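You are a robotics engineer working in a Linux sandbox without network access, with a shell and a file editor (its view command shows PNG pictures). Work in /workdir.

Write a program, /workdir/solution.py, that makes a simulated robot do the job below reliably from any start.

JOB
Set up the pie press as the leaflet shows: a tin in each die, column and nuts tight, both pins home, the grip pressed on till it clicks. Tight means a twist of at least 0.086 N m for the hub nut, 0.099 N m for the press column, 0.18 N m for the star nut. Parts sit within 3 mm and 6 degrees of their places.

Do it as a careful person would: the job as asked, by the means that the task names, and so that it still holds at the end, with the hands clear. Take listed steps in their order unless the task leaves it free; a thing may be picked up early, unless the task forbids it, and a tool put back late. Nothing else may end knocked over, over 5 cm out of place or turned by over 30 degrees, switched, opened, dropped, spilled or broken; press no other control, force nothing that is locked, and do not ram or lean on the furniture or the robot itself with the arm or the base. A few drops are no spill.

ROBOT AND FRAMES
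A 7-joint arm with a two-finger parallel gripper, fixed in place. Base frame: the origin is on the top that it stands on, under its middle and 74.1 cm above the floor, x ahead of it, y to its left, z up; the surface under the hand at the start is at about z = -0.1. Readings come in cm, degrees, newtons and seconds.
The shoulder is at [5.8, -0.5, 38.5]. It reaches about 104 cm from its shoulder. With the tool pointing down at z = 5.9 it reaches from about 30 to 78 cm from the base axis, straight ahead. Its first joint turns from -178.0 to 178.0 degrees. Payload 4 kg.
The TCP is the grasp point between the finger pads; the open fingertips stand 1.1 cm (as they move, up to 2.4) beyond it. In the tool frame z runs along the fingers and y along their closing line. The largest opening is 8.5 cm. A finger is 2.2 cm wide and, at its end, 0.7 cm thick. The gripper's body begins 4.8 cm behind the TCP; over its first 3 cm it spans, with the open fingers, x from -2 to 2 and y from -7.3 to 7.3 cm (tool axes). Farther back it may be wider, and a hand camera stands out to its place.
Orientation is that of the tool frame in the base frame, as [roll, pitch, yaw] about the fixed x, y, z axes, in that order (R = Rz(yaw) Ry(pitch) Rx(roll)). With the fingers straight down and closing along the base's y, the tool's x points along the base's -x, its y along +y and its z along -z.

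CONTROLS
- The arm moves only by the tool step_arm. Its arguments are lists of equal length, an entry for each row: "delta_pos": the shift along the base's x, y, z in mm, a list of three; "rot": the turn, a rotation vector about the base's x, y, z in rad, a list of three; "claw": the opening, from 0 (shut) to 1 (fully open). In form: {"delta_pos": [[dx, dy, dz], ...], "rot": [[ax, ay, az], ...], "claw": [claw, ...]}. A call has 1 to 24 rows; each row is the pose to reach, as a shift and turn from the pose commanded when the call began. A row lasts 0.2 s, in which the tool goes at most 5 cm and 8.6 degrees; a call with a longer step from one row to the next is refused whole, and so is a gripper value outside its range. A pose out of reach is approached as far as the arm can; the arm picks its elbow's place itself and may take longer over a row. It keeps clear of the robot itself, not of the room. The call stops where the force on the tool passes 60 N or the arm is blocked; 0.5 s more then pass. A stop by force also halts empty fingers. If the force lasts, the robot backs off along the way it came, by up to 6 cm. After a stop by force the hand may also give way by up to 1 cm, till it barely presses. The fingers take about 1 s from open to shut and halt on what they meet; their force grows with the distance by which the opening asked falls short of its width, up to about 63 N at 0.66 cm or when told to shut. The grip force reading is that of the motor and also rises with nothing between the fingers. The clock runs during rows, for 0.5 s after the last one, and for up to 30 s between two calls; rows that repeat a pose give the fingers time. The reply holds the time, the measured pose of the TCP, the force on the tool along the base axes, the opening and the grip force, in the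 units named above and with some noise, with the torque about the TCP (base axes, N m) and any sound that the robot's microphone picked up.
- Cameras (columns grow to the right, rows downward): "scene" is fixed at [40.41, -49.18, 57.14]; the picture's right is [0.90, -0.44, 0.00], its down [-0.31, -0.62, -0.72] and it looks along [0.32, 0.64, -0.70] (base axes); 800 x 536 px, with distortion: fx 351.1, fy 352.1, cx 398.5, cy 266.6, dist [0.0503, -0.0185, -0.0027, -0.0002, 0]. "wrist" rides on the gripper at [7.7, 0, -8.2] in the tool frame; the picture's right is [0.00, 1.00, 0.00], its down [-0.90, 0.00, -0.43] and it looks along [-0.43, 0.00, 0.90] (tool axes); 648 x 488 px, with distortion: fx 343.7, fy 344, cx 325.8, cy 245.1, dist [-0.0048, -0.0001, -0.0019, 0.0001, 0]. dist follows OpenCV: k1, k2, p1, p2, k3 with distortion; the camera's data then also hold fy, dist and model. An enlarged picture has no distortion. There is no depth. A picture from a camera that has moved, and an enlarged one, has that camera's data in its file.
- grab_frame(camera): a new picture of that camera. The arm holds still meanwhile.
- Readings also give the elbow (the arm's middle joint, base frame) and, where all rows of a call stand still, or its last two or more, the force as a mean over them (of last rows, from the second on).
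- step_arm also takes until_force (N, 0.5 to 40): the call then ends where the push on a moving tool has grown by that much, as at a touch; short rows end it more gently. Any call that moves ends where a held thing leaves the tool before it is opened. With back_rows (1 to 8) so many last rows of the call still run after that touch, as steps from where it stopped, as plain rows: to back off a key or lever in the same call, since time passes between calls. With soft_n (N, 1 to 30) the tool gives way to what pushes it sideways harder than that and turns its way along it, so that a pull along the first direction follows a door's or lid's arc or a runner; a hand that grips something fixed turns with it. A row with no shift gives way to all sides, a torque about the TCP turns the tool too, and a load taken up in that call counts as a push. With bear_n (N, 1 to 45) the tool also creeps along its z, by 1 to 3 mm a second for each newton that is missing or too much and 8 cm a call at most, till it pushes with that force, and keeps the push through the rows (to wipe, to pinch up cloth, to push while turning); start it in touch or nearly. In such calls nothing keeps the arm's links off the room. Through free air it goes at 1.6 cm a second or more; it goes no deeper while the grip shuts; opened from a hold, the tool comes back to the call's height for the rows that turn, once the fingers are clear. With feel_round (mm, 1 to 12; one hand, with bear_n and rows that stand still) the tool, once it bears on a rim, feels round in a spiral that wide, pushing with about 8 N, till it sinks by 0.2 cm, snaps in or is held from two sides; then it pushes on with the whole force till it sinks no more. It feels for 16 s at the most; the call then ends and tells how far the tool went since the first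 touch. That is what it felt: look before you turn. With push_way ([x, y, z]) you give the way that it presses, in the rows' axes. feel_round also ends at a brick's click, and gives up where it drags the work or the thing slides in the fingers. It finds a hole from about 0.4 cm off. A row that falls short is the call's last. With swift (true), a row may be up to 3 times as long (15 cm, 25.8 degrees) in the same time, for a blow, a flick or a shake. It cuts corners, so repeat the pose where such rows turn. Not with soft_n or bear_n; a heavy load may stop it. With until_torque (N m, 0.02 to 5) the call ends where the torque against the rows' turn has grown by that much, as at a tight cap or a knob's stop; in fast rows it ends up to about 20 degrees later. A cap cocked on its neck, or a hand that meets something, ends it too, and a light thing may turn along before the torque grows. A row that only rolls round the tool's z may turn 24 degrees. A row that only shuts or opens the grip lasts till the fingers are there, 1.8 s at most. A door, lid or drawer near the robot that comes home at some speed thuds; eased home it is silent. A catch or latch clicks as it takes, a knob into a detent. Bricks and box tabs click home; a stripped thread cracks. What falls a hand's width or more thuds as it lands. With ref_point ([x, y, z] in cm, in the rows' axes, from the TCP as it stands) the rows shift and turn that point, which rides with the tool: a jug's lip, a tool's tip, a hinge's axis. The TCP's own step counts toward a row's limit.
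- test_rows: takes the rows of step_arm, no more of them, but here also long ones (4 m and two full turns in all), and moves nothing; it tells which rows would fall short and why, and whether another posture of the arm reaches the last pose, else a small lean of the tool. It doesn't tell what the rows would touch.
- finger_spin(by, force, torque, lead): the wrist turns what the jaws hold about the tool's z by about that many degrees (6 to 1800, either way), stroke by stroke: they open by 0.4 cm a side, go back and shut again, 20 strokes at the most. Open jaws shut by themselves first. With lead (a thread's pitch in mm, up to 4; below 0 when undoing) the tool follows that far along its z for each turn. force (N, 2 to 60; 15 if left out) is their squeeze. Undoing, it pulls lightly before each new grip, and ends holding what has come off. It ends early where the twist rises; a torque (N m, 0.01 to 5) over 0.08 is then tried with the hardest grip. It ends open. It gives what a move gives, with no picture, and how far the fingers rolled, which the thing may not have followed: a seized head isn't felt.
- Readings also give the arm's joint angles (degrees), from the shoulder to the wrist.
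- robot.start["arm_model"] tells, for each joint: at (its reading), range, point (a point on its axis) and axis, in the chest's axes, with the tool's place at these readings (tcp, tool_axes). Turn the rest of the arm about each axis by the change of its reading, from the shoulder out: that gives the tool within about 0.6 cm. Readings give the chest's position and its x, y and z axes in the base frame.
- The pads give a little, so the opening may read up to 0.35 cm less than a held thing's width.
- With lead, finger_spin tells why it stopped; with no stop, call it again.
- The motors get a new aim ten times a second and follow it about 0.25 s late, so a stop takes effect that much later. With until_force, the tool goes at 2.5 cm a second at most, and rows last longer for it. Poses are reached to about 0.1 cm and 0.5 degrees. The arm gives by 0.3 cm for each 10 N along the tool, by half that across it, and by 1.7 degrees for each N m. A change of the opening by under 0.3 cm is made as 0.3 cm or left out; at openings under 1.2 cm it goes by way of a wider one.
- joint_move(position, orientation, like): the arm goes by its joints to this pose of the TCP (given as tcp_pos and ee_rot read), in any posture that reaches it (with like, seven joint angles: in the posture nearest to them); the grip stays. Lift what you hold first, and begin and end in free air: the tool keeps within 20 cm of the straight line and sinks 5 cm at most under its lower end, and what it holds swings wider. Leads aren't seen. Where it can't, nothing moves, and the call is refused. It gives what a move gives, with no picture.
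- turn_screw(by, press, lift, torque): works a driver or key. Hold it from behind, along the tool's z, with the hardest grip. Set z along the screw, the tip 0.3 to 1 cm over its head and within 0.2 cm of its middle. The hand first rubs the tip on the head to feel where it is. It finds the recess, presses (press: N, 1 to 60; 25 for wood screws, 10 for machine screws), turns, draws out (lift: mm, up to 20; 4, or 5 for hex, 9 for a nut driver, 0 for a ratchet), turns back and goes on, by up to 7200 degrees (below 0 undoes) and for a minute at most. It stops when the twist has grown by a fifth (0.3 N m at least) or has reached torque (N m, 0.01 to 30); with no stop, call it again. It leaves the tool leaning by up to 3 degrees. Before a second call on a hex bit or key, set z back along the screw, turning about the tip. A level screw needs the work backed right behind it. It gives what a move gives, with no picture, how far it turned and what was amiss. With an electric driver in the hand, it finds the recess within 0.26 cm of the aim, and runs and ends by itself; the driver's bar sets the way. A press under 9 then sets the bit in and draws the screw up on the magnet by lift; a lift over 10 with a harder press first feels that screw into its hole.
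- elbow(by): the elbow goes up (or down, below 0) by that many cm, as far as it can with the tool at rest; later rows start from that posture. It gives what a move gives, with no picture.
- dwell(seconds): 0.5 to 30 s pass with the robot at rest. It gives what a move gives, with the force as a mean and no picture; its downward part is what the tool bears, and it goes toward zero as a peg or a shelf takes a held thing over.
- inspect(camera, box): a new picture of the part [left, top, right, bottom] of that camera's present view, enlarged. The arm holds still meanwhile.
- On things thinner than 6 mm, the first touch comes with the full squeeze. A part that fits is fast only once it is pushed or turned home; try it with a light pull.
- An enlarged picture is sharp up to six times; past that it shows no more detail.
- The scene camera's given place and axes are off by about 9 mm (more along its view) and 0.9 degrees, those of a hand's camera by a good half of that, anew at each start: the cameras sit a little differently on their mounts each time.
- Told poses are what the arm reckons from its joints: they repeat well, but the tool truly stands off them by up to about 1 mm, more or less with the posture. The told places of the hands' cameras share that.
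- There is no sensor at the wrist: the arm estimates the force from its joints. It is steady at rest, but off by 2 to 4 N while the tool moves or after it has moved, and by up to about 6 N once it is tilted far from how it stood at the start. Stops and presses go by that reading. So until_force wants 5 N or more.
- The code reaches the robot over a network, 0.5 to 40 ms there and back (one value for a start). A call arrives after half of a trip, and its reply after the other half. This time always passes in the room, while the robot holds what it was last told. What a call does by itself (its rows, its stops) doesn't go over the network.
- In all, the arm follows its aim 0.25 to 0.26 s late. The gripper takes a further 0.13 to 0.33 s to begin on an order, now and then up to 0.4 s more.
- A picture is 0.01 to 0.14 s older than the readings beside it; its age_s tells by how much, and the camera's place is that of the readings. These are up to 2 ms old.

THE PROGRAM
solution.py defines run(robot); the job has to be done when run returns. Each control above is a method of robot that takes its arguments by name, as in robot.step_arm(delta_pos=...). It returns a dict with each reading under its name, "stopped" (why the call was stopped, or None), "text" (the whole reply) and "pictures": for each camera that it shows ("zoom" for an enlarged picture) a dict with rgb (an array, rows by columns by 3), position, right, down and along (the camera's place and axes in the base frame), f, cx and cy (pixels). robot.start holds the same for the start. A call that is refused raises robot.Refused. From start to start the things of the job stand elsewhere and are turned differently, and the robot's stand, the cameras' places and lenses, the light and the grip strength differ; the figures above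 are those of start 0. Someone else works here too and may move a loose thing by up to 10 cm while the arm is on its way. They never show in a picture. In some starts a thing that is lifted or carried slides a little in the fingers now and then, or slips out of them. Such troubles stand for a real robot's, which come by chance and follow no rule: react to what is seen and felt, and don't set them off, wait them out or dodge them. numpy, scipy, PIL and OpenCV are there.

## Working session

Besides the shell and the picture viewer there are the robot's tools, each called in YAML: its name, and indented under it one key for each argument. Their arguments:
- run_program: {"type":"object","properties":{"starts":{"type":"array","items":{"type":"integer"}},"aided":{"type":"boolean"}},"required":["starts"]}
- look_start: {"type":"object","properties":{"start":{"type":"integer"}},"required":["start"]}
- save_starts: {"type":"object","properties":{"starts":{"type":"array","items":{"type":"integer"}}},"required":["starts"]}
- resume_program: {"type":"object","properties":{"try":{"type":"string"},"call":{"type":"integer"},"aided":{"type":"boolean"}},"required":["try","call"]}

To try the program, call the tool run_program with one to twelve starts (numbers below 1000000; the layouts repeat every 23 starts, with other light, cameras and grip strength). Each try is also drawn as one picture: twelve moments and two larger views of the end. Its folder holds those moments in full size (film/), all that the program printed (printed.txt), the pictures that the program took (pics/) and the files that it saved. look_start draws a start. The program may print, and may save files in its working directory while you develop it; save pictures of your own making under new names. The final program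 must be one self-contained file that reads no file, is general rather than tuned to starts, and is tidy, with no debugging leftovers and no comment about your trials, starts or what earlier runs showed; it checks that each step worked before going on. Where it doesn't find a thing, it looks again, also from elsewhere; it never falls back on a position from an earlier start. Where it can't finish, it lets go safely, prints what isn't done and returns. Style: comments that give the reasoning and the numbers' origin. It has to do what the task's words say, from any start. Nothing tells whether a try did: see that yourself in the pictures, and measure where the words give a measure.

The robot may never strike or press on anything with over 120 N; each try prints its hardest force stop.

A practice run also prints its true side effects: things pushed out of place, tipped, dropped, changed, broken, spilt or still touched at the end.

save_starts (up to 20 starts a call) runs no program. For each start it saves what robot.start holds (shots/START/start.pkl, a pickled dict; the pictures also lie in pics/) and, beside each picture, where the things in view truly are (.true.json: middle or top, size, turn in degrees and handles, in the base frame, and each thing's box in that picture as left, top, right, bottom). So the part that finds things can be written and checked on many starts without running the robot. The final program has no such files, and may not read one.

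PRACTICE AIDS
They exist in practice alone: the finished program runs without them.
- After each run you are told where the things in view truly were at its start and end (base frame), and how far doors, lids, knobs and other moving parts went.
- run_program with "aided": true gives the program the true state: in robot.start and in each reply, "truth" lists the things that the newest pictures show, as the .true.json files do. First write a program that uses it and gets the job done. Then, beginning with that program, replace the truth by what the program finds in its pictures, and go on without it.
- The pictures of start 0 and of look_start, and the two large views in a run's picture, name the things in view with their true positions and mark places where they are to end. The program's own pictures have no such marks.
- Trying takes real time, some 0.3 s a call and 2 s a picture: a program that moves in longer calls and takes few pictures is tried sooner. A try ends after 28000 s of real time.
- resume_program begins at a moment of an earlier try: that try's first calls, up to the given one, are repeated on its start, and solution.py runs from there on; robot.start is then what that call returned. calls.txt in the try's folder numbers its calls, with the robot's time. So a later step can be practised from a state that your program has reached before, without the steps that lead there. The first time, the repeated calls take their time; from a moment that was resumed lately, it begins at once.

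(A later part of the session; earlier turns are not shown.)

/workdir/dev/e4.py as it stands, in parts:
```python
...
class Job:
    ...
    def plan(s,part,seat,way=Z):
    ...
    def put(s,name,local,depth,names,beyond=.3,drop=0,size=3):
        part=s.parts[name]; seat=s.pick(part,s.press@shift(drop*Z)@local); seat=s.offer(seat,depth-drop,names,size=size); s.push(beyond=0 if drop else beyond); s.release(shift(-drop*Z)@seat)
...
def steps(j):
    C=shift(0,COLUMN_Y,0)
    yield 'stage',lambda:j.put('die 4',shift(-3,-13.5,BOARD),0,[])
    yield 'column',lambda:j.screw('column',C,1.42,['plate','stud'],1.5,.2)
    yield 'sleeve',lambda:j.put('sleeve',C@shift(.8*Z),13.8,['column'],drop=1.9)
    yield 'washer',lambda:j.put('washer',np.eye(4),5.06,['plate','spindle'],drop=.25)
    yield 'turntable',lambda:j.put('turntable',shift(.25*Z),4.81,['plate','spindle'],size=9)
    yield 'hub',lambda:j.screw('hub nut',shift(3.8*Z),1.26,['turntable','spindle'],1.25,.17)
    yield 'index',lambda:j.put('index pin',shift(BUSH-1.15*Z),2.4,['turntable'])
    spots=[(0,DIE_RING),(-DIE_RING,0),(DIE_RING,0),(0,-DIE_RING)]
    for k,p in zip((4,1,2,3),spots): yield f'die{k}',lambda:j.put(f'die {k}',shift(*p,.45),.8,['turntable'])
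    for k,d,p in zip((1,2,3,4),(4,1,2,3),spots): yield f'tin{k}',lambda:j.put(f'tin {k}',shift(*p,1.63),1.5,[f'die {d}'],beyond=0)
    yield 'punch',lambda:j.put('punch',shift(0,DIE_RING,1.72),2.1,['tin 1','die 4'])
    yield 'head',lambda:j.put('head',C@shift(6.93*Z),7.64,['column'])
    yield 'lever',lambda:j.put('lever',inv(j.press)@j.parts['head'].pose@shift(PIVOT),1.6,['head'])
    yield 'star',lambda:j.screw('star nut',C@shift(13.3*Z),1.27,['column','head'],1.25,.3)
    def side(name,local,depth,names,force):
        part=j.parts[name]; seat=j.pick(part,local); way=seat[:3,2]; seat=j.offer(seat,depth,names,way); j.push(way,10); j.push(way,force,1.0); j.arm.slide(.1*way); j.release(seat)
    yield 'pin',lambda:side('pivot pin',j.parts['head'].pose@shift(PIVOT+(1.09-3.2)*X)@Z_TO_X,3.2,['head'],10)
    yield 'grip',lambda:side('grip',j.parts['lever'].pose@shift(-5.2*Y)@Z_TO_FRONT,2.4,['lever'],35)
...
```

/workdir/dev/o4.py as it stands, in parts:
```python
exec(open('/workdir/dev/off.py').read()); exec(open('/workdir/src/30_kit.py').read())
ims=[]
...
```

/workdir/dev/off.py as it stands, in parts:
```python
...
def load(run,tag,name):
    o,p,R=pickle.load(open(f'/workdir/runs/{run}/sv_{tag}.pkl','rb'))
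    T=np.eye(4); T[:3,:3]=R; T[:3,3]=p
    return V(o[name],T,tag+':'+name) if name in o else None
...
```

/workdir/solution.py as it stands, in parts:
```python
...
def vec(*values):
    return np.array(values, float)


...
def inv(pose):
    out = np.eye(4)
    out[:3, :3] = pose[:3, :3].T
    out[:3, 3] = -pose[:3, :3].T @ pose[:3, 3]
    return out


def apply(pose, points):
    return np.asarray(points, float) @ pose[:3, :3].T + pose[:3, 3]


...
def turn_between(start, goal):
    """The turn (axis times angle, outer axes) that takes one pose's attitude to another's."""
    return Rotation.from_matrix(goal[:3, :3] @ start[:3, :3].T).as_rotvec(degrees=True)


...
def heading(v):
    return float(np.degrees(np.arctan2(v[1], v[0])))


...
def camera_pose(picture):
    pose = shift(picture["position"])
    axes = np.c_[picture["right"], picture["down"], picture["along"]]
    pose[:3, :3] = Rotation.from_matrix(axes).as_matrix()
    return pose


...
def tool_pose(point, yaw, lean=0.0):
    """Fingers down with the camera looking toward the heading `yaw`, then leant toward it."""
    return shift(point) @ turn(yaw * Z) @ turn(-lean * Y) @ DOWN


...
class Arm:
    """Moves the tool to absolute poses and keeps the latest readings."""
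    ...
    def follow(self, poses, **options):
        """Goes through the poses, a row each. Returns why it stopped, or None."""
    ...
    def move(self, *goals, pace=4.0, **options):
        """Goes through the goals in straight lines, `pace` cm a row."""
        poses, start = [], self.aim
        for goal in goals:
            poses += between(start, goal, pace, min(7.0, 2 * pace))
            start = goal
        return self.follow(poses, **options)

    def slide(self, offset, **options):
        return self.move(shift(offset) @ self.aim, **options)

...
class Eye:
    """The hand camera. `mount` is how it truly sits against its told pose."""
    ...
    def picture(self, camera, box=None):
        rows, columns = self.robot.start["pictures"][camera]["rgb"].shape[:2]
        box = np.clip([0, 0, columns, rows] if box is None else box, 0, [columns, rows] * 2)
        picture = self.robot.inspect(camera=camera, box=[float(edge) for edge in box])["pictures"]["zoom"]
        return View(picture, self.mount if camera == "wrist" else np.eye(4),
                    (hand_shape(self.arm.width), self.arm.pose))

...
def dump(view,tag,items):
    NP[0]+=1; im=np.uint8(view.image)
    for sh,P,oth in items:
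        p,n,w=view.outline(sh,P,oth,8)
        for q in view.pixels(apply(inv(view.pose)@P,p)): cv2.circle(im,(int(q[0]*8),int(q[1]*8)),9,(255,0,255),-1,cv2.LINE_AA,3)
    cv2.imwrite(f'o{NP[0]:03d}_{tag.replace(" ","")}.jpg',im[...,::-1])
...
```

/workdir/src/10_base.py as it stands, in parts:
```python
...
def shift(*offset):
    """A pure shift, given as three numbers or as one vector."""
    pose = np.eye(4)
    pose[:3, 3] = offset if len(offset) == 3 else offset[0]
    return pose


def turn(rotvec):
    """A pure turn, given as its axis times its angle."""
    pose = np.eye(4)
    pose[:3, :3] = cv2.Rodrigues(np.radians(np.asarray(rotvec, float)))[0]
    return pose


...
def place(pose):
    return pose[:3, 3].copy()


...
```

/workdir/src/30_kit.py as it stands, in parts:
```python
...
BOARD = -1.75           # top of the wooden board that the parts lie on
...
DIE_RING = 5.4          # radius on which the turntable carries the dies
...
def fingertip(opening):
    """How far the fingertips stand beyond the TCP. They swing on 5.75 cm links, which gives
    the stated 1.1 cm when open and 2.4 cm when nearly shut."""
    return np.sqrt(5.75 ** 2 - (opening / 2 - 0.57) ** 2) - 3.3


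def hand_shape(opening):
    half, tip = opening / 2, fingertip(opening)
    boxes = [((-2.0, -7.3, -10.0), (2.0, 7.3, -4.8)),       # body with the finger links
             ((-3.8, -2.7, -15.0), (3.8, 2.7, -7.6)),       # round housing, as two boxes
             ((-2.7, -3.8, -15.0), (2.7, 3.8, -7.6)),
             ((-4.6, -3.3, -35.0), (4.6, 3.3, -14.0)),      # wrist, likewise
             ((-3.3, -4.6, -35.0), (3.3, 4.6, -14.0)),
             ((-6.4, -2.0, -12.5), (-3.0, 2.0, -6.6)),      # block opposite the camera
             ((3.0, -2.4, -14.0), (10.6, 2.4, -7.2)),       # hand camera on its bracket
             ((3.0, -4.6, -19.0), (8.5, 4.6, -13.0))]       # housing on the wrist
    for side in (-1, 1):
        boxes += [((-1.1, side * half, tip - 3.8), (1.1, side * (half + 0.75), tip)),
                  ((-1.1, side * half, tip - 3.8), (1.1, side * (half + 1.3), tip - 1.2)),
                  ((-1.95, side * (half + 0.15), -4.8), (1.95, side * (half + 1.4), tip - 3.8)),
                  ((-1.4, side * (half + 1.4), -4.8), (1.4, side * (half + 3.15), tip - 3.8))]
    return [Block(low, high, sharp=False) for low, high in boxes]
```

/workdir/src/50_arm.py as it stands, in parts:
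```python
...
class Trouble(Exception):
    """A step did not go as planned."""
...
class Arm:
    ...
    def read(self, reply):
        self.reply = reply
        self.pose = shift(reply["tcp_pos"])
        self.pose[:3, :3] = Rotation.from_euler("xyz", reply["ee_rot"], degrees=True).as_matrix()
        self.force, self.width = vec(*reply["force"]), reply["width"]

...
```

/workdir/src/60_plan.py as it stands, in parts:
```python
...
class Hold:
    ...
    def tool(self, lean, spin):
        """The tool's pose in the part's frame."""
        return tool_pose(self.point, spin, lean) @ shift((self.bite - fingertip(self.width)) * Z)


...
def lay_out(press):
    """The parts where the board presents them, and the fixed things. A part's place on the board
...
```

```bash
cd /workdir && cat > dev/e5.py <<'EOF'
import pickle
def run(robot):
    arm=Arm(robot); eye=Eye(robot,arm); out=[]
    cam=vec(*robot.start['pictures']['scene']['position']); L=robot.start['pictures']['scene']
    P=vec(55,-15,30); b=heading(cam-P)
    for yaw,w,lean in((b+90,8.5,0),(b,8.5,0),(b,5.75,0),(b,2.0,0),(b+45,2,0),(b,2,-40),(b-90,2,0)):
        arm.claw=w/8.5; arm.move(tool_pose(P,yaw,lean)); arm.follow([arm.aim]*3)
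        c=apply(inv(camera_pose(L)),apply(arm.pose,(0,0,-9))); px=vec(L['cx'],L['cy'])+L['f']*c[:2]/c[2]; h=vec(1.5,1)*L['f']*15/c[2]
        px=np.clip(px,h,vec(800,536)-h)
        v=eye.picture('scene',np.r_[px-h,px+h]); out.append((np.uint8(v.image),v.f,v.centre,v.pose,arm.pose,arm.width))
    pickle.dump(out,open('hand.pkl','wb'))
EOF
cat src/[1-6]*.py dev/e5.py > solution.py
```

```text
(no output)
```

run_program:
  starts: [0]

```text
start 0: the program ran to its end; ended at 25 s after 21 calls; force stops 0; side effects: none; picture: runs/013_start0/film.png
truly, at the start (base frame, cm): thrust washer middle [70.9, -26.1, 2.3], turned 130.0 degrees; turntable middle [79.7, -38.9, 3.9], turned 130.0 degrees; index pin middle [63.8, 7.9, 3.7], turned 130.0 degrees; pie die middle [97.7, -32.2, 2.7], turned 130.0 degrees; pie tin middle [47.7, 27.7, 2.5], turned 130.0 degrees; pie die middle [91.9, -25.4, 2.7], turned 130.0 degrees; pie tin middle [53.5, 20.8, 2.5], turned 130.0 degrees; pie die middle [86.1, -18.5, 2.7], turned 130.0 degrees; pie tin middle [59.4, 13.9, 2.5], turned 130.0 degrees; pie die middle [76.7, -19.8, 2.7], turned 130.0 degrees; pie tin middle [41.2, 22.2, 2.5], turned 130.0 degrees; column sleeve middle [39.0, 0.0, 4.5], turned 130.0 degrees; press punch middle [34.8, 16.7, 6.2], turned 130.0 degrees; press head middle [36.9, 8.0, 4.6], turned 130.0 degrees; press lever middle [52.2, 0.6, 2.9], turned 130.0 degrees; pivot pin middle [48.3, 15.4, 3.0], turned 20.0 degrees
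truly, at the end (base frame, cm): thrust washer middle [70.9, -26.1, 2.3], turned 130.0 degrees; turntable middle [79.7, -38.9, 3.9], turned 130.0 degrees; index pin middle [63.8, 7.9, 3.7], turned 130.0 degrees; pie die middle [97.7, -32.2, 2.7], turned 130.0 degrees; pie tin middle [47.7, 27.7, 2.5], turned 130.0 degrees; pie die middle [91.9, -25.4, 2.7], turned 130.0 degrees; pie tin middle [53.5, 20.8, 2.5], turned 130.0 degrees; pie die middle [86.1, -18.5, 2.7], turned 130.0 degrees; pie tin middle [59.4, 13.9, 2.5], turned 130.0 degrees; pie die middle [76.7, -19.8, 2.7], turned 130.0 degrees; pie tin middle [41.2, 22.2, 2.5], turned 130.0 degrees; column sleeve middle [39.0, 0.0, 4.5], turned 130.0 degrees; press punch middle [34.8, 16.7, 6.2], turned 130.0 degrees; press head middle [36.9, 8.0, 4.6], turned 130.0 degrees; press lever middle [52.2, 0.6, 2.9], turned 130.0 degrees; pivot pin middle [48.3, 15.4, 3.0], turned 20.0 degrees
```

```bash
cd /workdir && cat > dev/h1.py <<'EOF'
import glob,pickle,sys
exec(''.join(open(f).read() for f in sorted(glob.glob('/workdir/src/[1-6]*.py'))))
ims=[]
for im,f,c,cam,T,w in pickle.load(open('/workdir/runs/013_start0/hand.pkl','rb')):
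    im=np.uint8(255*(im/255.)**.55).copy()
    for b in hand_shape(w):
        for axis in range(3):
            for corner in ((0,0,0),(0,0,1),(0,1,0),(0,1,1)):
                a=np.where(np.roll(corner,axis),b.high,b.low); e=a.copy(); e[axis]=b.high[axis]
                p=apply(inv(cam)@T,[a,e]); p=c+f*p[:,:2]/p[:,2:]
                cv2.line(im,tuple(np.int32(p[0])),tuple(np.int32(p[1])),(255,0,255),1,cv2.LINE_AA)
    h,wd=im.shape[:2]; ims.append(im[:,wd//2-h//2:wd//2+h//2]); print(im.shape)
cv2.imwrite('/workdir/tmp/v.png',np.vstack([np.hstack([ims[i] for i in(0,1,2)]),np.hstack([ims[i] for i in(3,4,6)])])[...,::-1])
EOF
python3 dev/h1.py
```

```text
(538, 800, 3)
(538, 800, 3)
(538, 800, 3)
(538, 800, 3)
(538, 800, 3)
(538, 800, 3)
(538, 800, 3)
```

View /workdir/tmp/v.png

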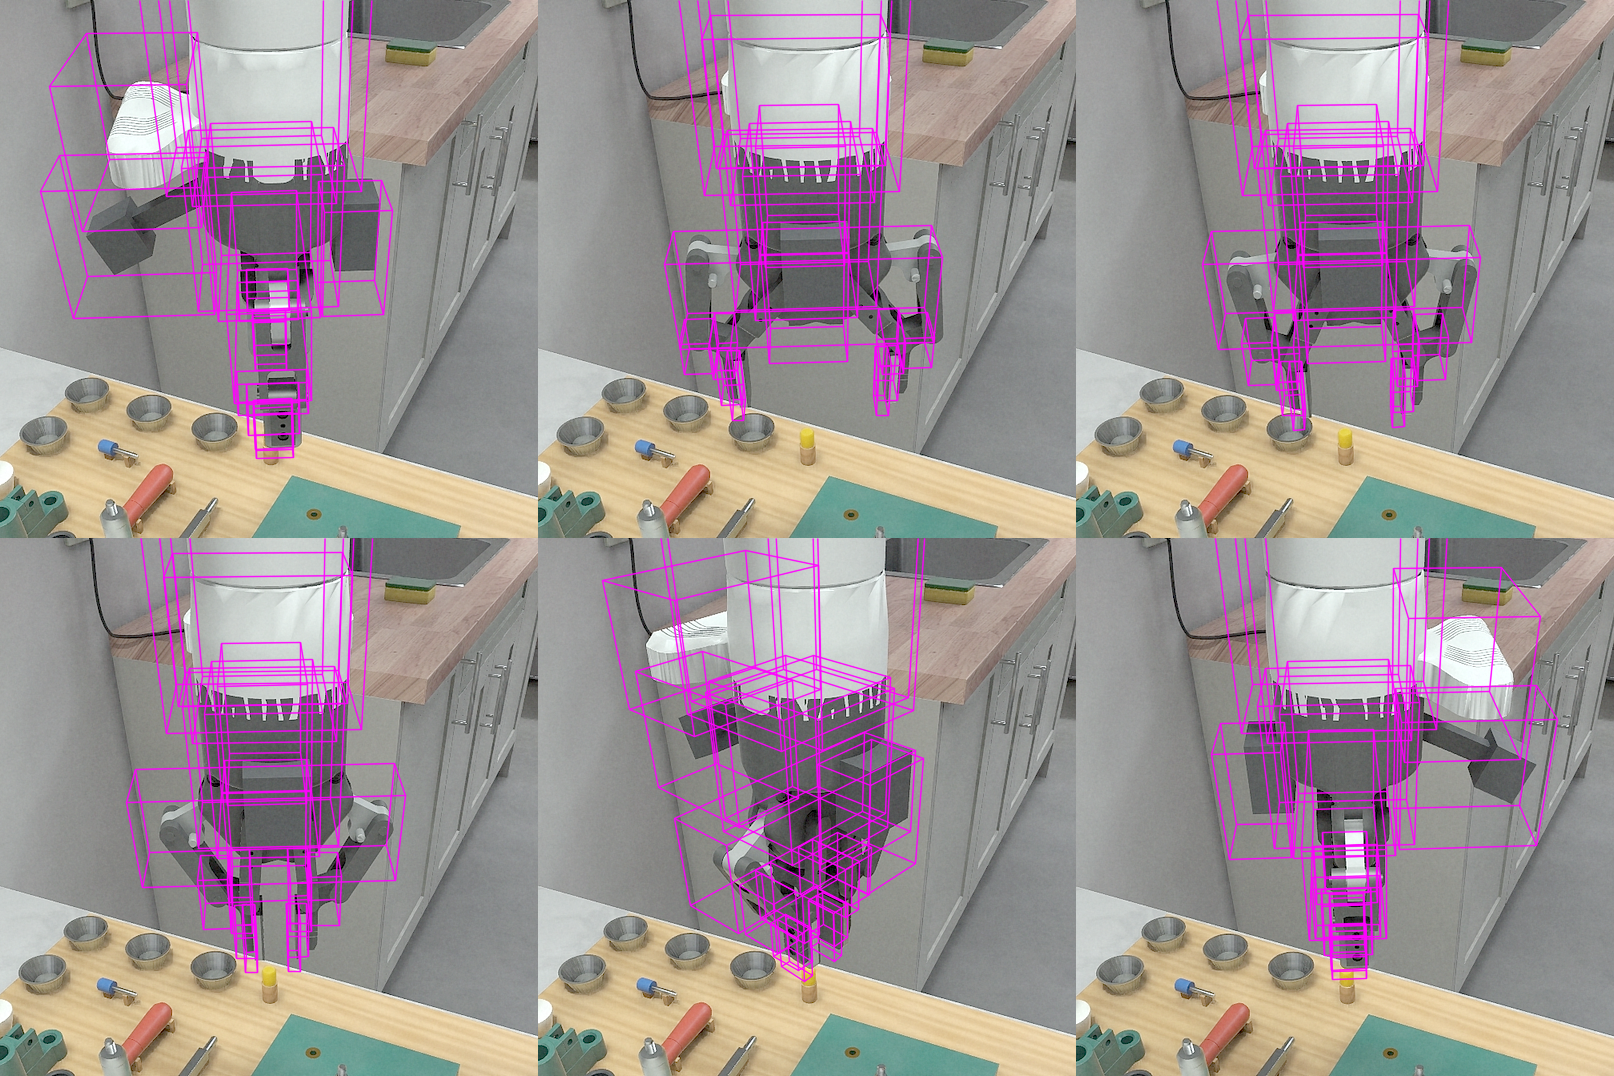

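```bash
cd /workdir && cat > dev/h2.py <<'EOF'
import glob,pickle,sys
from scipy.optimize import least_squares
exec(''.join(open(f).read() for f in sorted(glob.glob('/workdir/src/[1-6]*.py'))))
D=pickle.load(open('/workdir/runs/013_start0/hand.pkl','rb'))
ims=[]
for i,(x0,y0) in((0,(200,150)),(1,(170,200)),(4,(220,180)),(6,(130,150))):
    im=np.uint8(255*np.clip(D[i][0]/120.,0,1)**.6)[:,131:669][y0:y0+330,x0:x0+210]
    im=cv2.resize(im,None,fx=2.5,fy=2.5,interpolation=cv2.INTER_CUBIC); ims.append(im)
cv2.imwrite('/workdir/tmp/v.png',np.hstack(ims)[...,::-1])
EOF
python3 dev/h2.py
```

```text
(no output)
```

View /workdir/tmp/v.png

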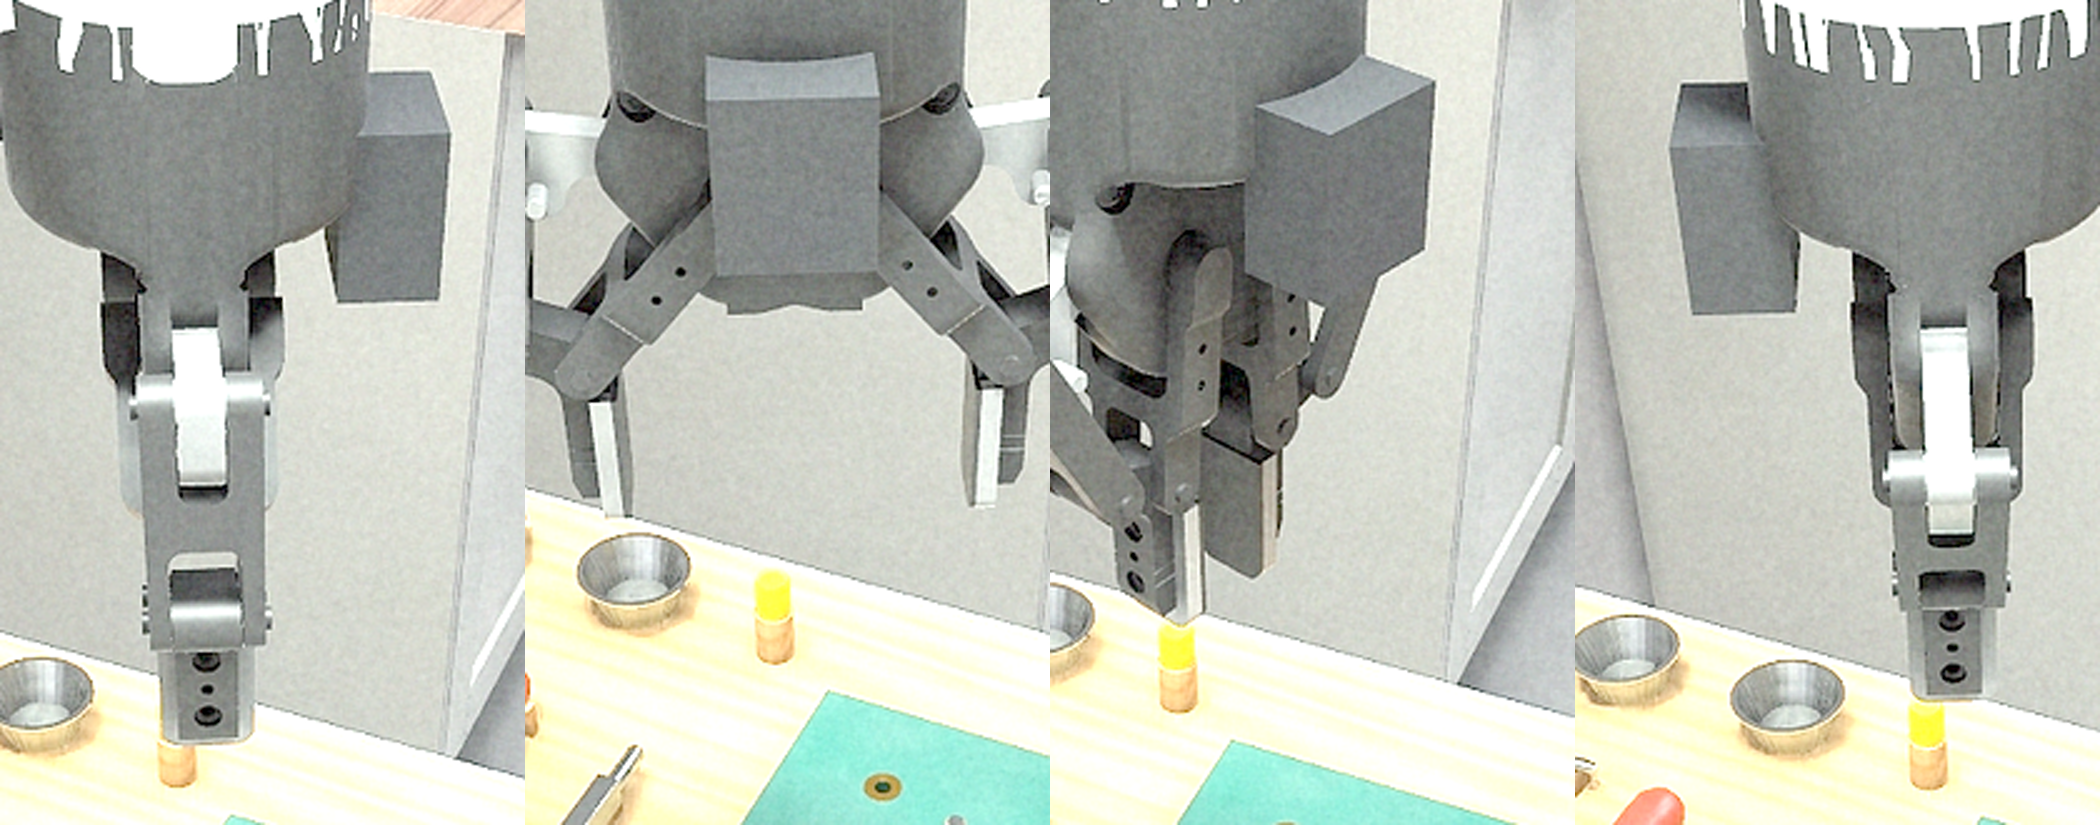

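```bash
cd /workdir && cat >> dev/h2.py <<'EOF'
off={0:(200,150,0),1:(170,200,525),4:(220,180,1050),6:(130,150,1575)}
def px(i,u,v): x0,y0,o=off[i]; return vec(131+x0+(u-o+.5)/2.5-.5,y0+(v+.5)/2.5-.5)
def res(x):
    xo,xi,hy,zt,zb=x[3:8]; t=fingertip(8.5); t2=fingertip(D[6][5]); h2=D[6][5]/2
    def near(i): return np.sign(apply(inv(D[i][4]),place(D[i][3]))[1])
    n0,n6,n4=near(0),near(6),near(4)
    O=[(0,450,132,(xo,n0*hy,zt)),(0,439,300,(xo,n0*hy,zb)),(0,338,302,(xi,n0*hy,zb)),(0,430,71,(xo,-n0*hy,zt)),(0,209,743,(0,n0*5.0,t)),
       (6,1669,146,(xo,n6*hy,zt)),(6,1692,313,(xo,n6*hy,zb)),(6,1795,311,(xi,n6*hy,zb)),(6,1682,84,(xo,-n6*hy,zt)),(6,1954,700,(0,n6*(h2+.75),t2)),
       (4,1331,135,(xo,n4*hy,zt)),(4,1435,81,(xo,-n4*hy,zt)),(4,1425,249,(xo,-n4*hy,zb)),(4,1327,306,(xo,n4*hy,zb)),
       (1,792,99,(xo,0,zt)),(1,796,274,(xo,0,zb)),(1,800,512,(-1.0,0,t))]
    r=[]
    for i,u,v,p in O:
        im,f,c,cam,T,w=D[i]; q=apply(inv(shift(x[:3])@cam)@T,p); r+=list(c+f*q[:2]/q[2]-px(i,u,v))
    return np.r_[r,x[:3]/2]
s=least_squares(res,[0,0,0,-6,-3,2,-12,-7]); print(s.x.round(2),s.fun.round(1))
EOF
python3 dev/h2.py
```

```text
[ -0.1    0.97  -1.59  -5.22  -3.07   1.56 -11.45  -7.94] [ 0.6  0.7  0.1  0.1 -0.1  0.5  0.5  1.1 -0.5 -0.3 -0.1 -0.3 -0.2  0.1
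 -0.1 -0.1  0.   0.3 -0.3 -0.2 -0.1 -0.7  0.3  0.1 -0.2  0.4 -0.3  0.2
  0.  -1.   0.2 -1.3 -0.   0.5 -0.1  0.5 -0.8]
```

```bash
cd /workdir && python3 - <<'EOF'
import re
s=open('src/30_kit.py').read()
s=s.replace("((-6.4, -2.0, -12.5), (-3.0, 2.0, -6.6)), ","((-5.3, -1.6, -11.5), (-3.0, 1.6, -7.9)), ")
s=s.replace("((-3.8, -2.7, -15.0), (3.8, 2.7, -7.6)),","((-3.8, -2.7, -15.0), (3.8, 2.7, -8.5)),").replace("((-2.7, -3.8, -15.0), (2.7, 3.8, -7.6)),","((-2.7, -3.8, -15.0), (2.7, 3.8, -8.5)),")
open('src/30_kit.py','w').write(s)
s=open('dev/e4.py').read()
s=s.replace("    yield 'stage',lambda:j.put('die 4',shift(-3,-13.5,BOARD),0,[])\n","")
s=s.replace("spots=[(0,DIE_RING),(-DIE_RING,0),(DIE_RING,0),(0,-DIE_RING)]","spots=[(0,DIE_RING),(-DIE_RING,0),(0,-DIE_RING),(DIE_RING,0)]").replace("(4,1,2,3)","(1,2,3,4)").replace("['tin 1','die 4']","['tin 1','die 1']")
open('dev/e4.py','w').write(s)
EOF
cat pics/../shots/0/pics/000_scene.true.json | head -c 600; cat > dev/p1.py <<'EOF'
import glob,pickle,json,sys,os,time
os.chdir('/workdir/tmp')
exec(''.join(open(f).read() for f in sorted(glob.glob('/workdir/src/[1-6]*.py')))+open('/workdir/dev/e4.py').read())
def press_of(k):
    t=json.load(open(f'/workdir/shots/{k}/pics/000_scene.true.json')); t=t['things'] if isinstance(t,dict) else t
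    g={x['name']:vec(*x['centre']) for x in t}
    a,b=g['turntable'],g['press punch']; yaw=heading(b-a)-heading(vec(71.5,-1.5))
    return shift(b[0],b[1],b[2]-4.8-BOARD)@turn(yaw*Z)@shift(-39,-4,0)
if __name__=='__main__':
  for k in map(int,sys.argv[1:]):
    j=Job.__new__(Job); j.held=None; j.press=press_of(k); j.parts,j.fixed=lay_out(j.press); out=[]
    log=lambda *a:out.append(f'{a[1]}:{a[2]}{tuple(map(int,a[3])) if a[3] else None}')
    def pick(part,seat): j.plan(part,seat); part.pose=seat; raise Trouble()
    j.pick=pick; t=time.time()
    for n,f in steps(j):
        try: f()
        except Trouble: pass
    print(k,round(time.time()-t),' '.join(out))
EOF
python3 dev/p1.py 0 1 5
```

```text
{"time_s": 0.0, "things": [{"name": "thrust washer", "centre": [70.9, -26.1, 2.3], "size": [4.0, 4.0, 0.3], "yaw": 130.0, "tilt": 0, "foot_top_z": [2.2, 2.5], "box": [487, 340, 510, 361]}, {"name": "turntable", "centre": [79.7, -38.9, 3.9], "size": [17.0, 17.0, 3.5], "yaw": 130.0, "tilt": 0, "foot_top_z": [2.2, 5.7], "box": [538, 343, 659, 451]}, {"name": "index pin", "centre": [63.8, 7.9, 3.7], "size": [1.6, 1.6, 4.2], "yaw": 130.0, "tilt": 0, "foot_top_z": [1.6, 5.8], "box": [378, 234, 385, 244]}, {"name": "pie die", "centre": [97.7, -32.2, 2.7], "size": [5.9, 5.8, 2.7], "yaw": 130.0, "tilt"0 30 column:0.04(0, 130, 120) sleeve:3.03(0, 140, 120) washer:1.77(0, 120, 130) turntable:4.94(25, 190, 190) hub nut:0.48(0, 110, 130) index pin:0.7(0, 150, 140) die 1:2.25(10, 160, 100) die 2:4.72(20, 210, 180) die 3:8.2(35, 210, 150) die 4:13.12(-55, 30, 30) tin 1:2.23(0, 150, 130) tin 2:1.31(0, 160, 150) tin 3:1.32(0, 170, 130) tin 4:1.38(0, 140, 140) punch:0.12(0, 170, 130) head:1.31(0, 90, 90) lever:1.75(0, 90, 90) star nut:1.65(0, 180, 120) pivot pin:4.14(-90, 180, 200) grip:0.5(-90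, 90, 90)
1 34 column:0.04(0, 130, 120) sleeve:3.04(0, 140, 120) washer:1.77(0, 120, 130) turntable:4.14(-20, 30, 120) hub nut:0.48(0, 110, 130) index pin:0.69(0, 150, 140) die 1:2.11(10, 140, 100) die 2:4.33(20, 200, 180) die 3:7.46(30, 210, 140) die 4:11.3(-50, 30, 30) tin 1:2.24(0, 150, 130) tin 2:1.31(0, 160, 150) tin 3:1.33(0, 170, 130) tin 4:1.39(0, 140, 140) punch:0.14(0, 170, 130) head:1.32(0, 90, 90) lever:1.75(0, 90, 90) star nut:3.36(0, 180, 120) pivot pin:4.13(-90, 180, 200) grip:0.51(-90, 90, 90)
5 32 column:0.07(0, 130, 130) sleeve:3.08(0, 140, 120) washer:1.78(0, 120, 130) turntable:4.27(-20, 30, 120) hub nut:0.48(0, 120, 130) index pin:0.68(0, 150, 140) die 1:2.26(10, 160, 100) die 2:4.55(20, 210, 180) die 3:7.88(35, 210, 150) die 4:12.38(-55, 30, 30) tin 1:2.22(0, 160, 130) tin 2:1.31(0, 160, 150) tin 3:1.35(0, 170, 130) tin 4:1.38(0, 140, 140) punch:0.13(0, 170, 130) head:1.37(0, 90, 90) lever:1.79(0, 90, 90) star nut:0.71(0, 180, 120) pivot pin:4.1(-90, 180, 200) grip:0.55(-90, 90, 90)
```

```bash
cd /workdir && tail -3 runs/012_start0/calls.txt; (cat src/[1-6]*.py dev/e4.py; echo "RESUME=None; UNTIL='index'") > solution.py
```

```text
18 20.8 s step_arm
19 20.8 s inspect
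20 21.8 s step_arm
```

run_program:
  starts: [0]
  aided: true

```text
start 0: the program crashed; ended at 234 s after 91 calls; force stops 0; side effects: none; picture: runs/014_start0/film.png
truly, at the start (base frame, cm): thrust washer middle [70.9, -26.1, 2.3], turned 130.0 degrees; turntable middle [79.7, -38.9, 3.9], turned 130.0 degrees; index pin middle [63.8, 7.9, 3.7], turned 130.0 degrees; pie die middle [97.7, -32.2, 2.7], turned 130.0 degrees; pie tin middle [47.7, 27.7, 2.5], turned 130.0 degrees; pie die middle [91.9, -25.4, 2.7], turned 130.0 degrees; pie tin middle [53.5, 20.8, 2.5], turned 130.0 degrees; pie die middle [86.1, -18.5, 2.7], turned 130.0 degrees; pie tin middle [59.4, 13.9, 2.5], turned 130.0 degrees; pie die middle [76.7, -19.8, 2.7], turned 130.0 degrees; pie tin middle [41.2, 22.2, 2.5], turned 130.0 degrees; column sleeve middle [39.0, 0.0, 4.5], turned 130.0 degrees; press punch middle [34.8, 16.7, 6.2], turned 130.0 degrees; press head middle [36.9, 8.0, 4.6], turned 130.0 degrees; press lever middle [52.2, 0.6, 2.9], turned 130.0 degrees; pivot pin middle [48.3, 15.4, 3.0], turned 20.0 degrees
truly, at the end (base frame, cm): thrust washer middle [70.6, -26.0, 2.6], turned 129.0 degrees; turntable middle [79.7, -38.9, 3.9], turned 130.0 degrees; index pin middle [63.8, 7.9, 3.7], turned 130.0 degrees; pie die middle [97.7, -32.2, 2.7], turned 130.0 degrees; pie tin middle [47.7, 27.7, 2.5], turned 130.0 degrees; pie die middle [91.9, -25.4, 2.7], turned 130.0 degrees; pie tin middle [53.5, 20.8, 2.5], turned 130.0 degrees; pie tin middle [59.4, 13.9, 2.5], turned 130.0 degrees; pie die middle [76.7, -19.8, 2.7], turned 130.0 degrees; pie tin middle [41.2, 22.2, 2.5], turned 130.0 degrees; column sleeve middle [54.0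, -18.2, 7.1], turned 109.0 degrees; press punch middle [34.8, 16.7, 6.2], turned 130.0 degrees; press head middle [36.9, 8.0, 4.6], turned 130.0 degrees; press lever middle [52.2, 0.6, 2.9], turned 130.0 degrees; pivot pin middle [48.2, 15.4, 3.0], turned 41.0 degrees; hub nut middle [65.2, -30.9, 2.3], turned 130.0 degrees
Traceback (most recent call last):
  File "solution.py", line 1004, in run
    t=time.time(); f(); j.done.append(n); j.arm.follow([j.arm.aim]); log(' real',round(time.time()-t)); j.save(n)
                   ~^^
  File "solution.py", line 981, in <lambda>
    yield 'turntable',lambda:j.put('turntable',shift(.25*Z),4.81,['plate','spindle'],size=9)
                             ~~~~~^^^^^^^^^^^^^^^^^^^^^^^^^^^^^^^^^^^^^^^^^^^^^^^^^^^^^^^^^^
  File "solution.py", line 969, in put
    part=s.parts[name]; seat=s.pick(part,s.press@shift(drop*Z)@local); seat=s.offer(seat,depth-drop,names,size=size); s.push(beyond=0 if drop else beyond); s.release(shift(-drop*Z)@seat)
                             ~~~~~~^^^^^^^^^^^^^^^^^^^^^^^^^^^^^^^^^^
  File "solution.py", line 926, in pick
    s.travel(part.pose@G@shift(-(over+2)*Z)); s.sight(part)
    ~~~~~~~~^^^^^^^^^^^^^^^^^^^^^^^^^^^^^^^^
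  File "solution.py", line 891, in travel
    if st or norm(place(s.arm.pose)-place(goal))>.3: log('TRAVEL',s.arm.reply['text']); raise Trouble('travel')
                                                                                        ^^^^^^^^^^^^^^^^^^^^^^^
<run_path>.Trouble: travel
```

```bash
cd /workdir && tail -n +8 runs/014_start0/log.txt; ls runs/014_start0
```

```text
=== state cal t 21.7
plan column 0.04 (0, np.int64(130), np.int64(120))
 sight column [ 0.05 -0.13  0.    0.    0.   -0.  ] 0.7 
 grip 2.19 {'stopped': None, 't': 36.0, 'force': [-0.2, -1.5, 0.7], 'mean force': [-0.37, -1.36, 1.3], 'torque': [0.21, -0.09, 0.02], 'width': 2.2, 'grasp_force': 60.6} err [ 0.04  0.02 -0.07  0.2  -0.2  -0.11] [-16.0, 36.0, -10.3, 117.9, 13.6, 27.4, 76.1]
 lift None [-0.4  0.1 -2.4] 2.2
 inhand [-0.08  0.   -0.    0.1   0.38 -0.  ] 0.75 2.2 
 target [ 0.02  0.05 -0.01] [0.9, 0.77]
 offered err [-0.  0.  0.] [-0.05  0.23  0.2 ]
 push gap 0.655 dF [ 1.8 -0.4  2. ] {'stopped': "stopped in row 5: the force on the tool changed by as much as was asked; the commanded pose now lies on the row's line, as far along as the tool got", 't': 42.8, 'force': [0.3, -1.4, -0.1], 'torque': [0.33, 0.21, 0.14], 'width': 2.2, 'grasp_force': 60.4, 'stopped in row 5': "the force on the tool changed by as much as was asked; the commanded pose now lies on the row's line, as far along as the tool got"}
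 spin gap 0.295 {'stopped': None, 't': 109.7, 'force': [-0.4, -0.5, 1.3], 'mean force': [-0.65, -1.27, 1.14], 'torque': [0.15, -0.04, 0.07], 'width': 3.29, 'grasp_force': 0.0, 'fingers rolled': 1010.0, 'strokes': 6} [9.9, 54.0, 54.1, 92.4, -48.3, 59.9, -161.3]
 spin gap 0.165 {'stopped': 'the twist at the wrist rose to the torque asked for', 't': 163.0, 'force': [-0.8, -1.6, 1.8], 'mean force': [-0.77, -1.64, 1.85], 'torque': [0.24, -0.04, 0.03], 'width': 3.29, 'grasp_force': 0.1, 'fingers rolled': 425.0, 'strokes': 5} [-12.6, 44.3, 13.2, 91.1, -12.1, 46.7, -25.6]
 open {'stopped': None, 't': 163.9, 'force': [-0.8, -1.7, 1.8], 'mean force': [-0.77, -1.61, 1.84], 'torque': [0.25, -0.06, 0.03], 'width': 2.79, 'grasp_force': 0.0}
 check column [  0.01  11.78   0.1    0.12  -0.12 -22.3 ] 0.72 
 real 204
=== state column t 166.2
plan sleeve 3.51 (0, np.int64(140), np.int64(120))
 sight sleeve [ 0.01 -0.17 -0.02  0.    0.    0.  ] 0.78 truth d=[ 0.01 -0.02  0.07] tilt 0 yaw 130.0
 grip 3.15 {'stopped': None, 't': 178.2, 'force': [-0.9, -1.9, 3.4], 'mean force': [-0.93, -1.92, 3.39], 'torque': [0.15, 0.15, 0.06], 'width': 3.07, 'grasp_force': 48.1} err [ 0.01 -0.    0.01 -0.2   0.1   0.19] [-8.8, 41.0, -11.5, 128.9, 35.6, 12.8, 55.5]
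 lift None [-0.6 -0.9  0.5] 3.07
 inhand [ 0.05 -0.01 -0.05  0.06 -0.29  0.  ] 0.64 3.07 truth d=[-0.03 -0.02 -0.06] tilt 0 yaw 110.0
 target [-0.02  0.07  0.01] [0.87]
 offered err [ 0.07 -0.06  0.06] [ 0.03  0.06 -0.  ]
 push gap -0.076 dF [0.  0.5 0.3] {'stopped': None, 't': 194.3, 'force': [-0.5, -0.3, 1.5], 'torque': [-0.14, -0.14, 0.04], 'width': 3.07, 'grasp_force': 48.3}
 open {'stopped': None, 't': 195.5, 'force': [-0.5, -0.4, 1.8], 'mean force': [-0.52, -0.33, 1.73], 'torque': [-0.13, -0.13, 0.04], 'width': 3.75, 'grasp_force': 0.1}
 check sleeve [ -0.01  11.8    0.8    0.11   0.   -20.  ] 0.74 truth d=[-0.05 -0.07  0.1 ] tilt 0 yaw 109.0
 real 33
=== state sleeve t 197.6
plan washer 1.77 (0, np.int64(120), np.int64(130))
 sight washer [-0.21  0.04  0.24  0.    0.    4.09] 0.73 truth d=[ 0.15 -0.04 -0.27] tilt 0 yaw 130.0
 grip 4.0 {'stopped': None, 't': 209.1, 'force': [-1.1, -1.5, 1.0], 'mean force': [-0.89, -1.02, 1.57], 'torque': [0.27, -0.05, 0.09], 'width': 3.56, 'grasp_force': 0.4} err [ 0.06 -0.03  0.05 -0.2   0.4   0.08] [-27.1, 78.6, -19.3, 35.4, 20.0, 67.8, 89.9]
 lift None [-0.7 -0.5  0.2] 3.56
 inhand [ 0.07  0.01 -0.13 -0.   -0.85 -0.  ] 0.11 3.56 truth d=[-16.81   4.17  -8.33] tilt 20 yaw 129.0
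 target [ 0.04 -0.01  0.01] [0.0, 0.84]
 offered err [-0.07  0.02 -0.08] [ 0.21 -0.24  0.08]
 push gap 0.222 dF [1.1 0.8 5.3] {'stopped': None, 't': 220.0, 'force': [0.3, -0.1, 6.4], 'torque': [-0.16, 0.23, -0.05], 'width': 3.6, 'grasp_force': 0.3}
 open {'stopped': None, 't': 221.2, 'force': [0.9, -1.6, 4.1], 'mean force': [0.25, -0.9, 5.34], 'torque': [0.12, 0.13, -0.08], 'width': 4.56, 'grasp_force': 0.0}
 check washer [ 0.01 -0.26  0.03  0.3   0.06 10.01] 0.13 truth d=[-16.79   4.43  -0.68] tilt 20 yaw 129.0
 real 23
=== state washer t 223.5
plan turntable 4.93 (25, np.int64(180), np.int64(180))
TRAVEL t: 234.2
tcp_pos: [78.39, -37.08, 10.43]
ee_rot: [179.6, 25.0, 130.1]
force: [-3.3, -0.1, 2.3]
torque: [0.21, -0.48, 0.29]
width: 4.19
grasp_force: 0.1
joint angles: [-29.5, 75.3, -23.3, 38.5, 42.6, 49.7, 134.9]
elbow: [41.09, -20.5, 49.41]
joints allow a turn about the tool's z of: [340.0, -40.0]
chest position: [-0.01, -0.01, 38.48]
chest axes: [[1.0, 0.0, 0.0001], [0.0, 1.0, 0.0], [-0.0001, 0.0, 1.0]]
calls.txt
film
film.png
log.txt
o001_scolumn.jpg
o002_hcolumn.jpg
o003_tcolumn.jpg
o004_ccolumn.jpg
o005_ssleeve.jpg
o006_hsleeve.jpg
o007_tsleeve.jpg
o008_csleeve.jpg
o009_swasher.jpg
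o010_hwasher.jpg
o011_twasher.jpg
o012_cwasher.jpg
pics
printed.txt
solution.py
state_cal.pkl
state_column.pkl
state_sleeve.pkl
state_washer.pkl
```

```bash
cd /workdir && cat > dev/m.py <<'EOF'
import sys,cv2,numpy as np,glob
fs=[f for a in sys.argv[2:] for f in sorted(glob.glob(f'/workdir/runs/{sys.argv[1]}*/{a}*'))]
ims=[cv2.resize(cv2.imread(f),(648,488)) for f in fs]
for im,f in zip(ims,fs): cv2.putText(im,'/'.join(f.split('/')[3:]),(4,16),0,.55,(0,255,255),1,cv2.LINE_AA)
n=3 if len(ims)>4 or len(ims)==3 else min(2,len(ims))
while len(ims)%n: ims.append(ims[0]*0)
cv2.imwrite('/workdir/tmp/v.png',np.vstack([np.hstack(ims[i:i+n]) for i in range(0,len(ims),n)]))
EOF
python3 dev/m.py 014 o001 o003 o004 o007 o009 o012
```

```text
(no output)
```

View /workdir/tmp/v.png

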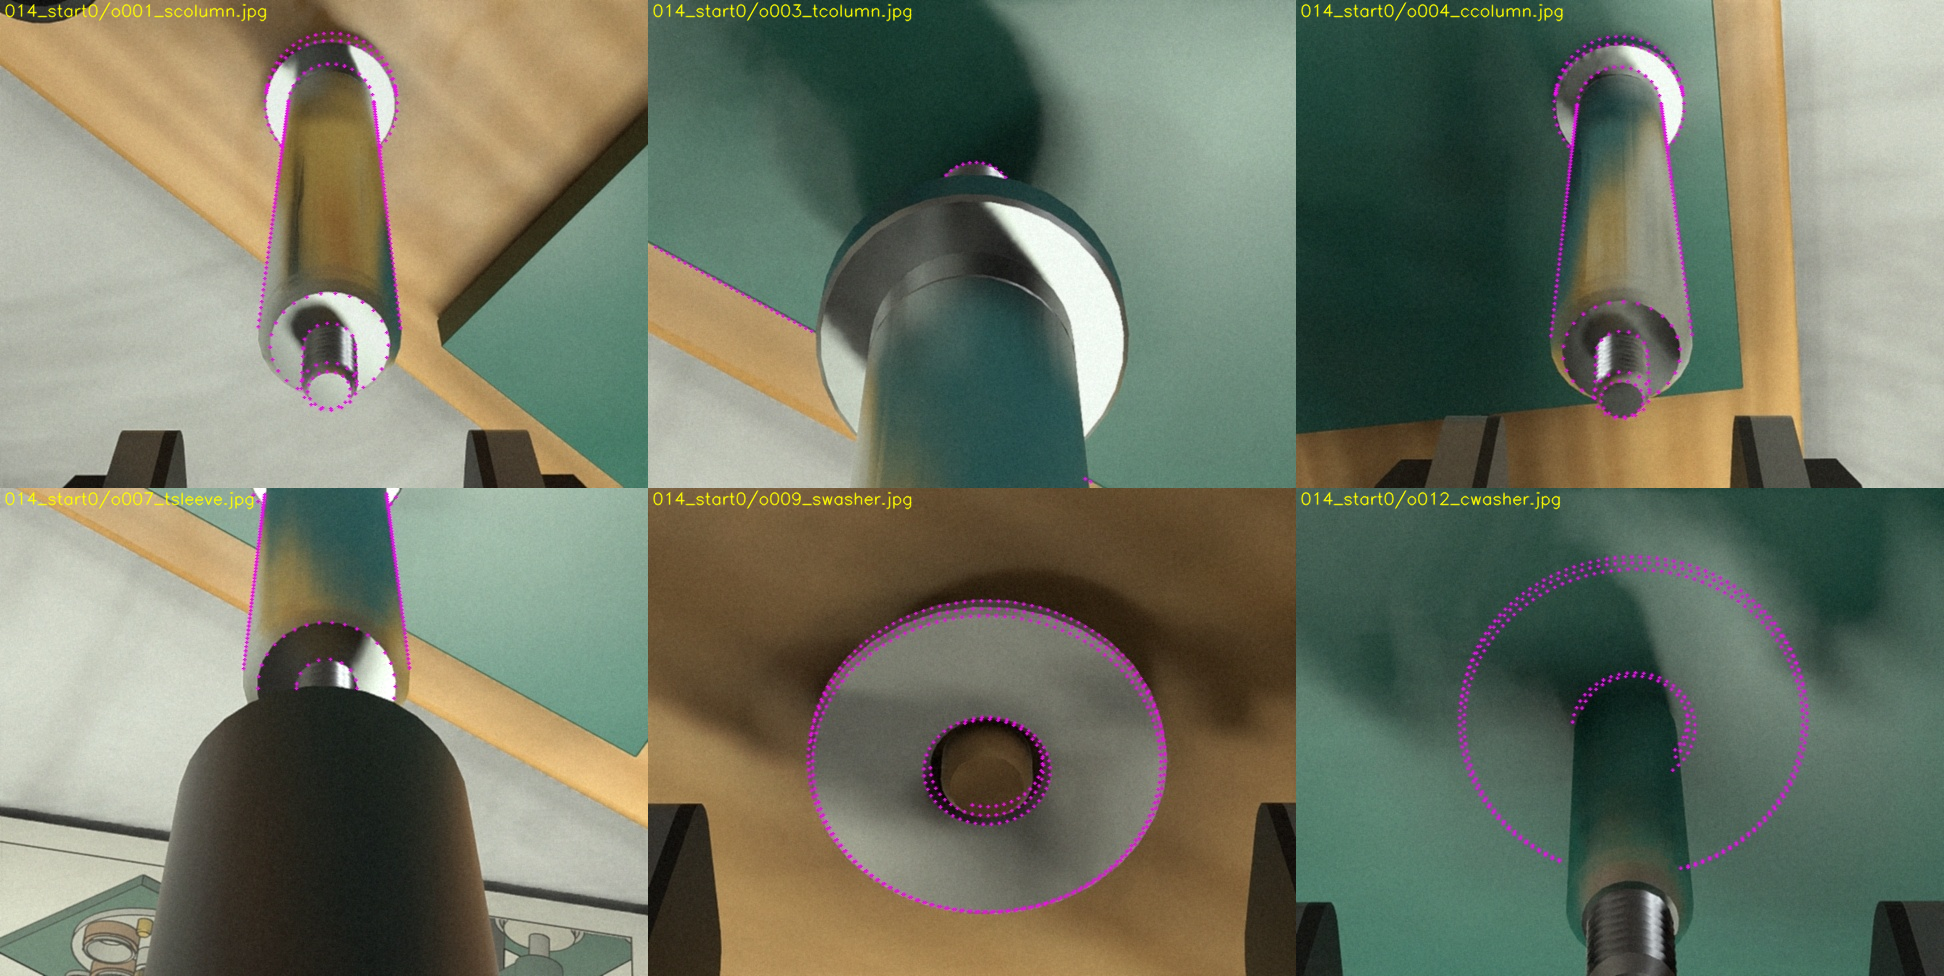

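```bash
cd /workdir && tail -8 runs/014_start0/calls.txt; python3 - <<'EOF'
import json,numpy as np,collections,glob
D=collections.defaultdict(list)
for f in glob.glob('shots/*/pics/000_scene.true.json'):
    t=json.load(open(f))['things']
    b=np.mean([x['foot_top_z'][0] for x in t if x['name'] in('pie die','pie tin')])
    for x in t: D[x['name']].append(x['size']+[x['foot_top_z'][0]-b,x['centre'][2]-b,x['foot_top_z'][1]-b])
for k,v in D.items(): print(k,len(v),np.mean(v,0).round(2))
EOF
cat > tmp/q.py <<'EOF'
import sys; sys.argv=sys.argv[:1]
exec(open('/workdir/dev/p1.py').read())
press=pickle.load(open('/workdir/runs/014_start0/state_cal.pkl','rb'))[0]
parts,_=lay_out(press); part=parts['turntable']; hold=part.holds[0]; G=hold.tool(25,180)
over=fingertip(hold.width)-apply(inv(G),part.cloud[np.hypot(*(part.cloud-hold.point)[:,:2].T)<3])[:,2].min()
print(place(part.pose@G@shift(-(over+2)*Z)))
EOF
python3 tmp/q.py
```

```text
84 216.9 s step_arm
85 220.0 s step_arm
86 221.2 s step_arm
87 222.6 s step_arm
88 222.7 s inspect
89 223.5 s step_arm
90 231.0 s step_arm
91 234.2 s step_arm
thrust washer 23 [4.   4.   0.3  0.8  0.95 1.1 ]
turntable 23 [17.   17.    3.5   0.8   2.55  4.3 ]
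index pin 23 [1.6 1.6 4.2 0.2 2.3 4.4]
pie die 92 [5.9  5.8  2.7  0.   1.35 2.7 ]
pie tin 92 [5.1 4.8 2.2 0.  1.1 2.2]
column sleeve 23 [3.2  3.   6.2  0.   3.08 6.18]
press punch 23 [4.3  4.3  9.6  0.   4.82 9.64]
press head 23 [3.6 9.5 6.4 0.  3.2 6.4]
press lever 23 [1.  1.4 8.3 0.8 1.5 2.2]
pivot pin 23 [1.6 1.6 5.  0.8 1.6 2.4]
[ 78.2  -36.96  10.05]
```

```bash
cd /workdir && cat > dev/e5.py <<'EOF'
import pickle,time
def run(robot):
    arm=Arm(robot); out={}
    arm.slide(5*Z); G=tool_pose((62,-10,20),-100); arm.move(G)
    for nm,ax in(('x',X),('y',Y),('z',Z)):
        L=[]
        for d in [1]*8+[-1]*14+[1]*6:
            arm.slide(.025*d*ax); L.append(np.r_[place(arm.aim)-place(G),place(arm.pose)-place(G),turn_between(G,arm.pose),arm.force])
        out[nm]=np.array(L)
    L=[]
    arm.slide(vec(5,5,5)); arm.move(G)
    for k in range(5):
        L.append(np.r_[place(arm.aim)-place(G),place(arm.pose)-place(G),turn_between(G,arm.pose),arm.force]); arm.follow([arm.aim]*3)
    out['hold']=np.array(L); L=[]
    for k in range(8):
        arm.slide(-.3*Z); L.append(np.r_[place(arm.aim)-place(G),place(arm.pose)-place(G),turn_between(G,arm.pose),arm.force])
    out['down']=np.array(L)
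    pickle.dump(out,open('st.pkl','wb'))
EOF
cat src/[1-6]*.py dev/e5.py > solution.py
```

```text
(no output)
```

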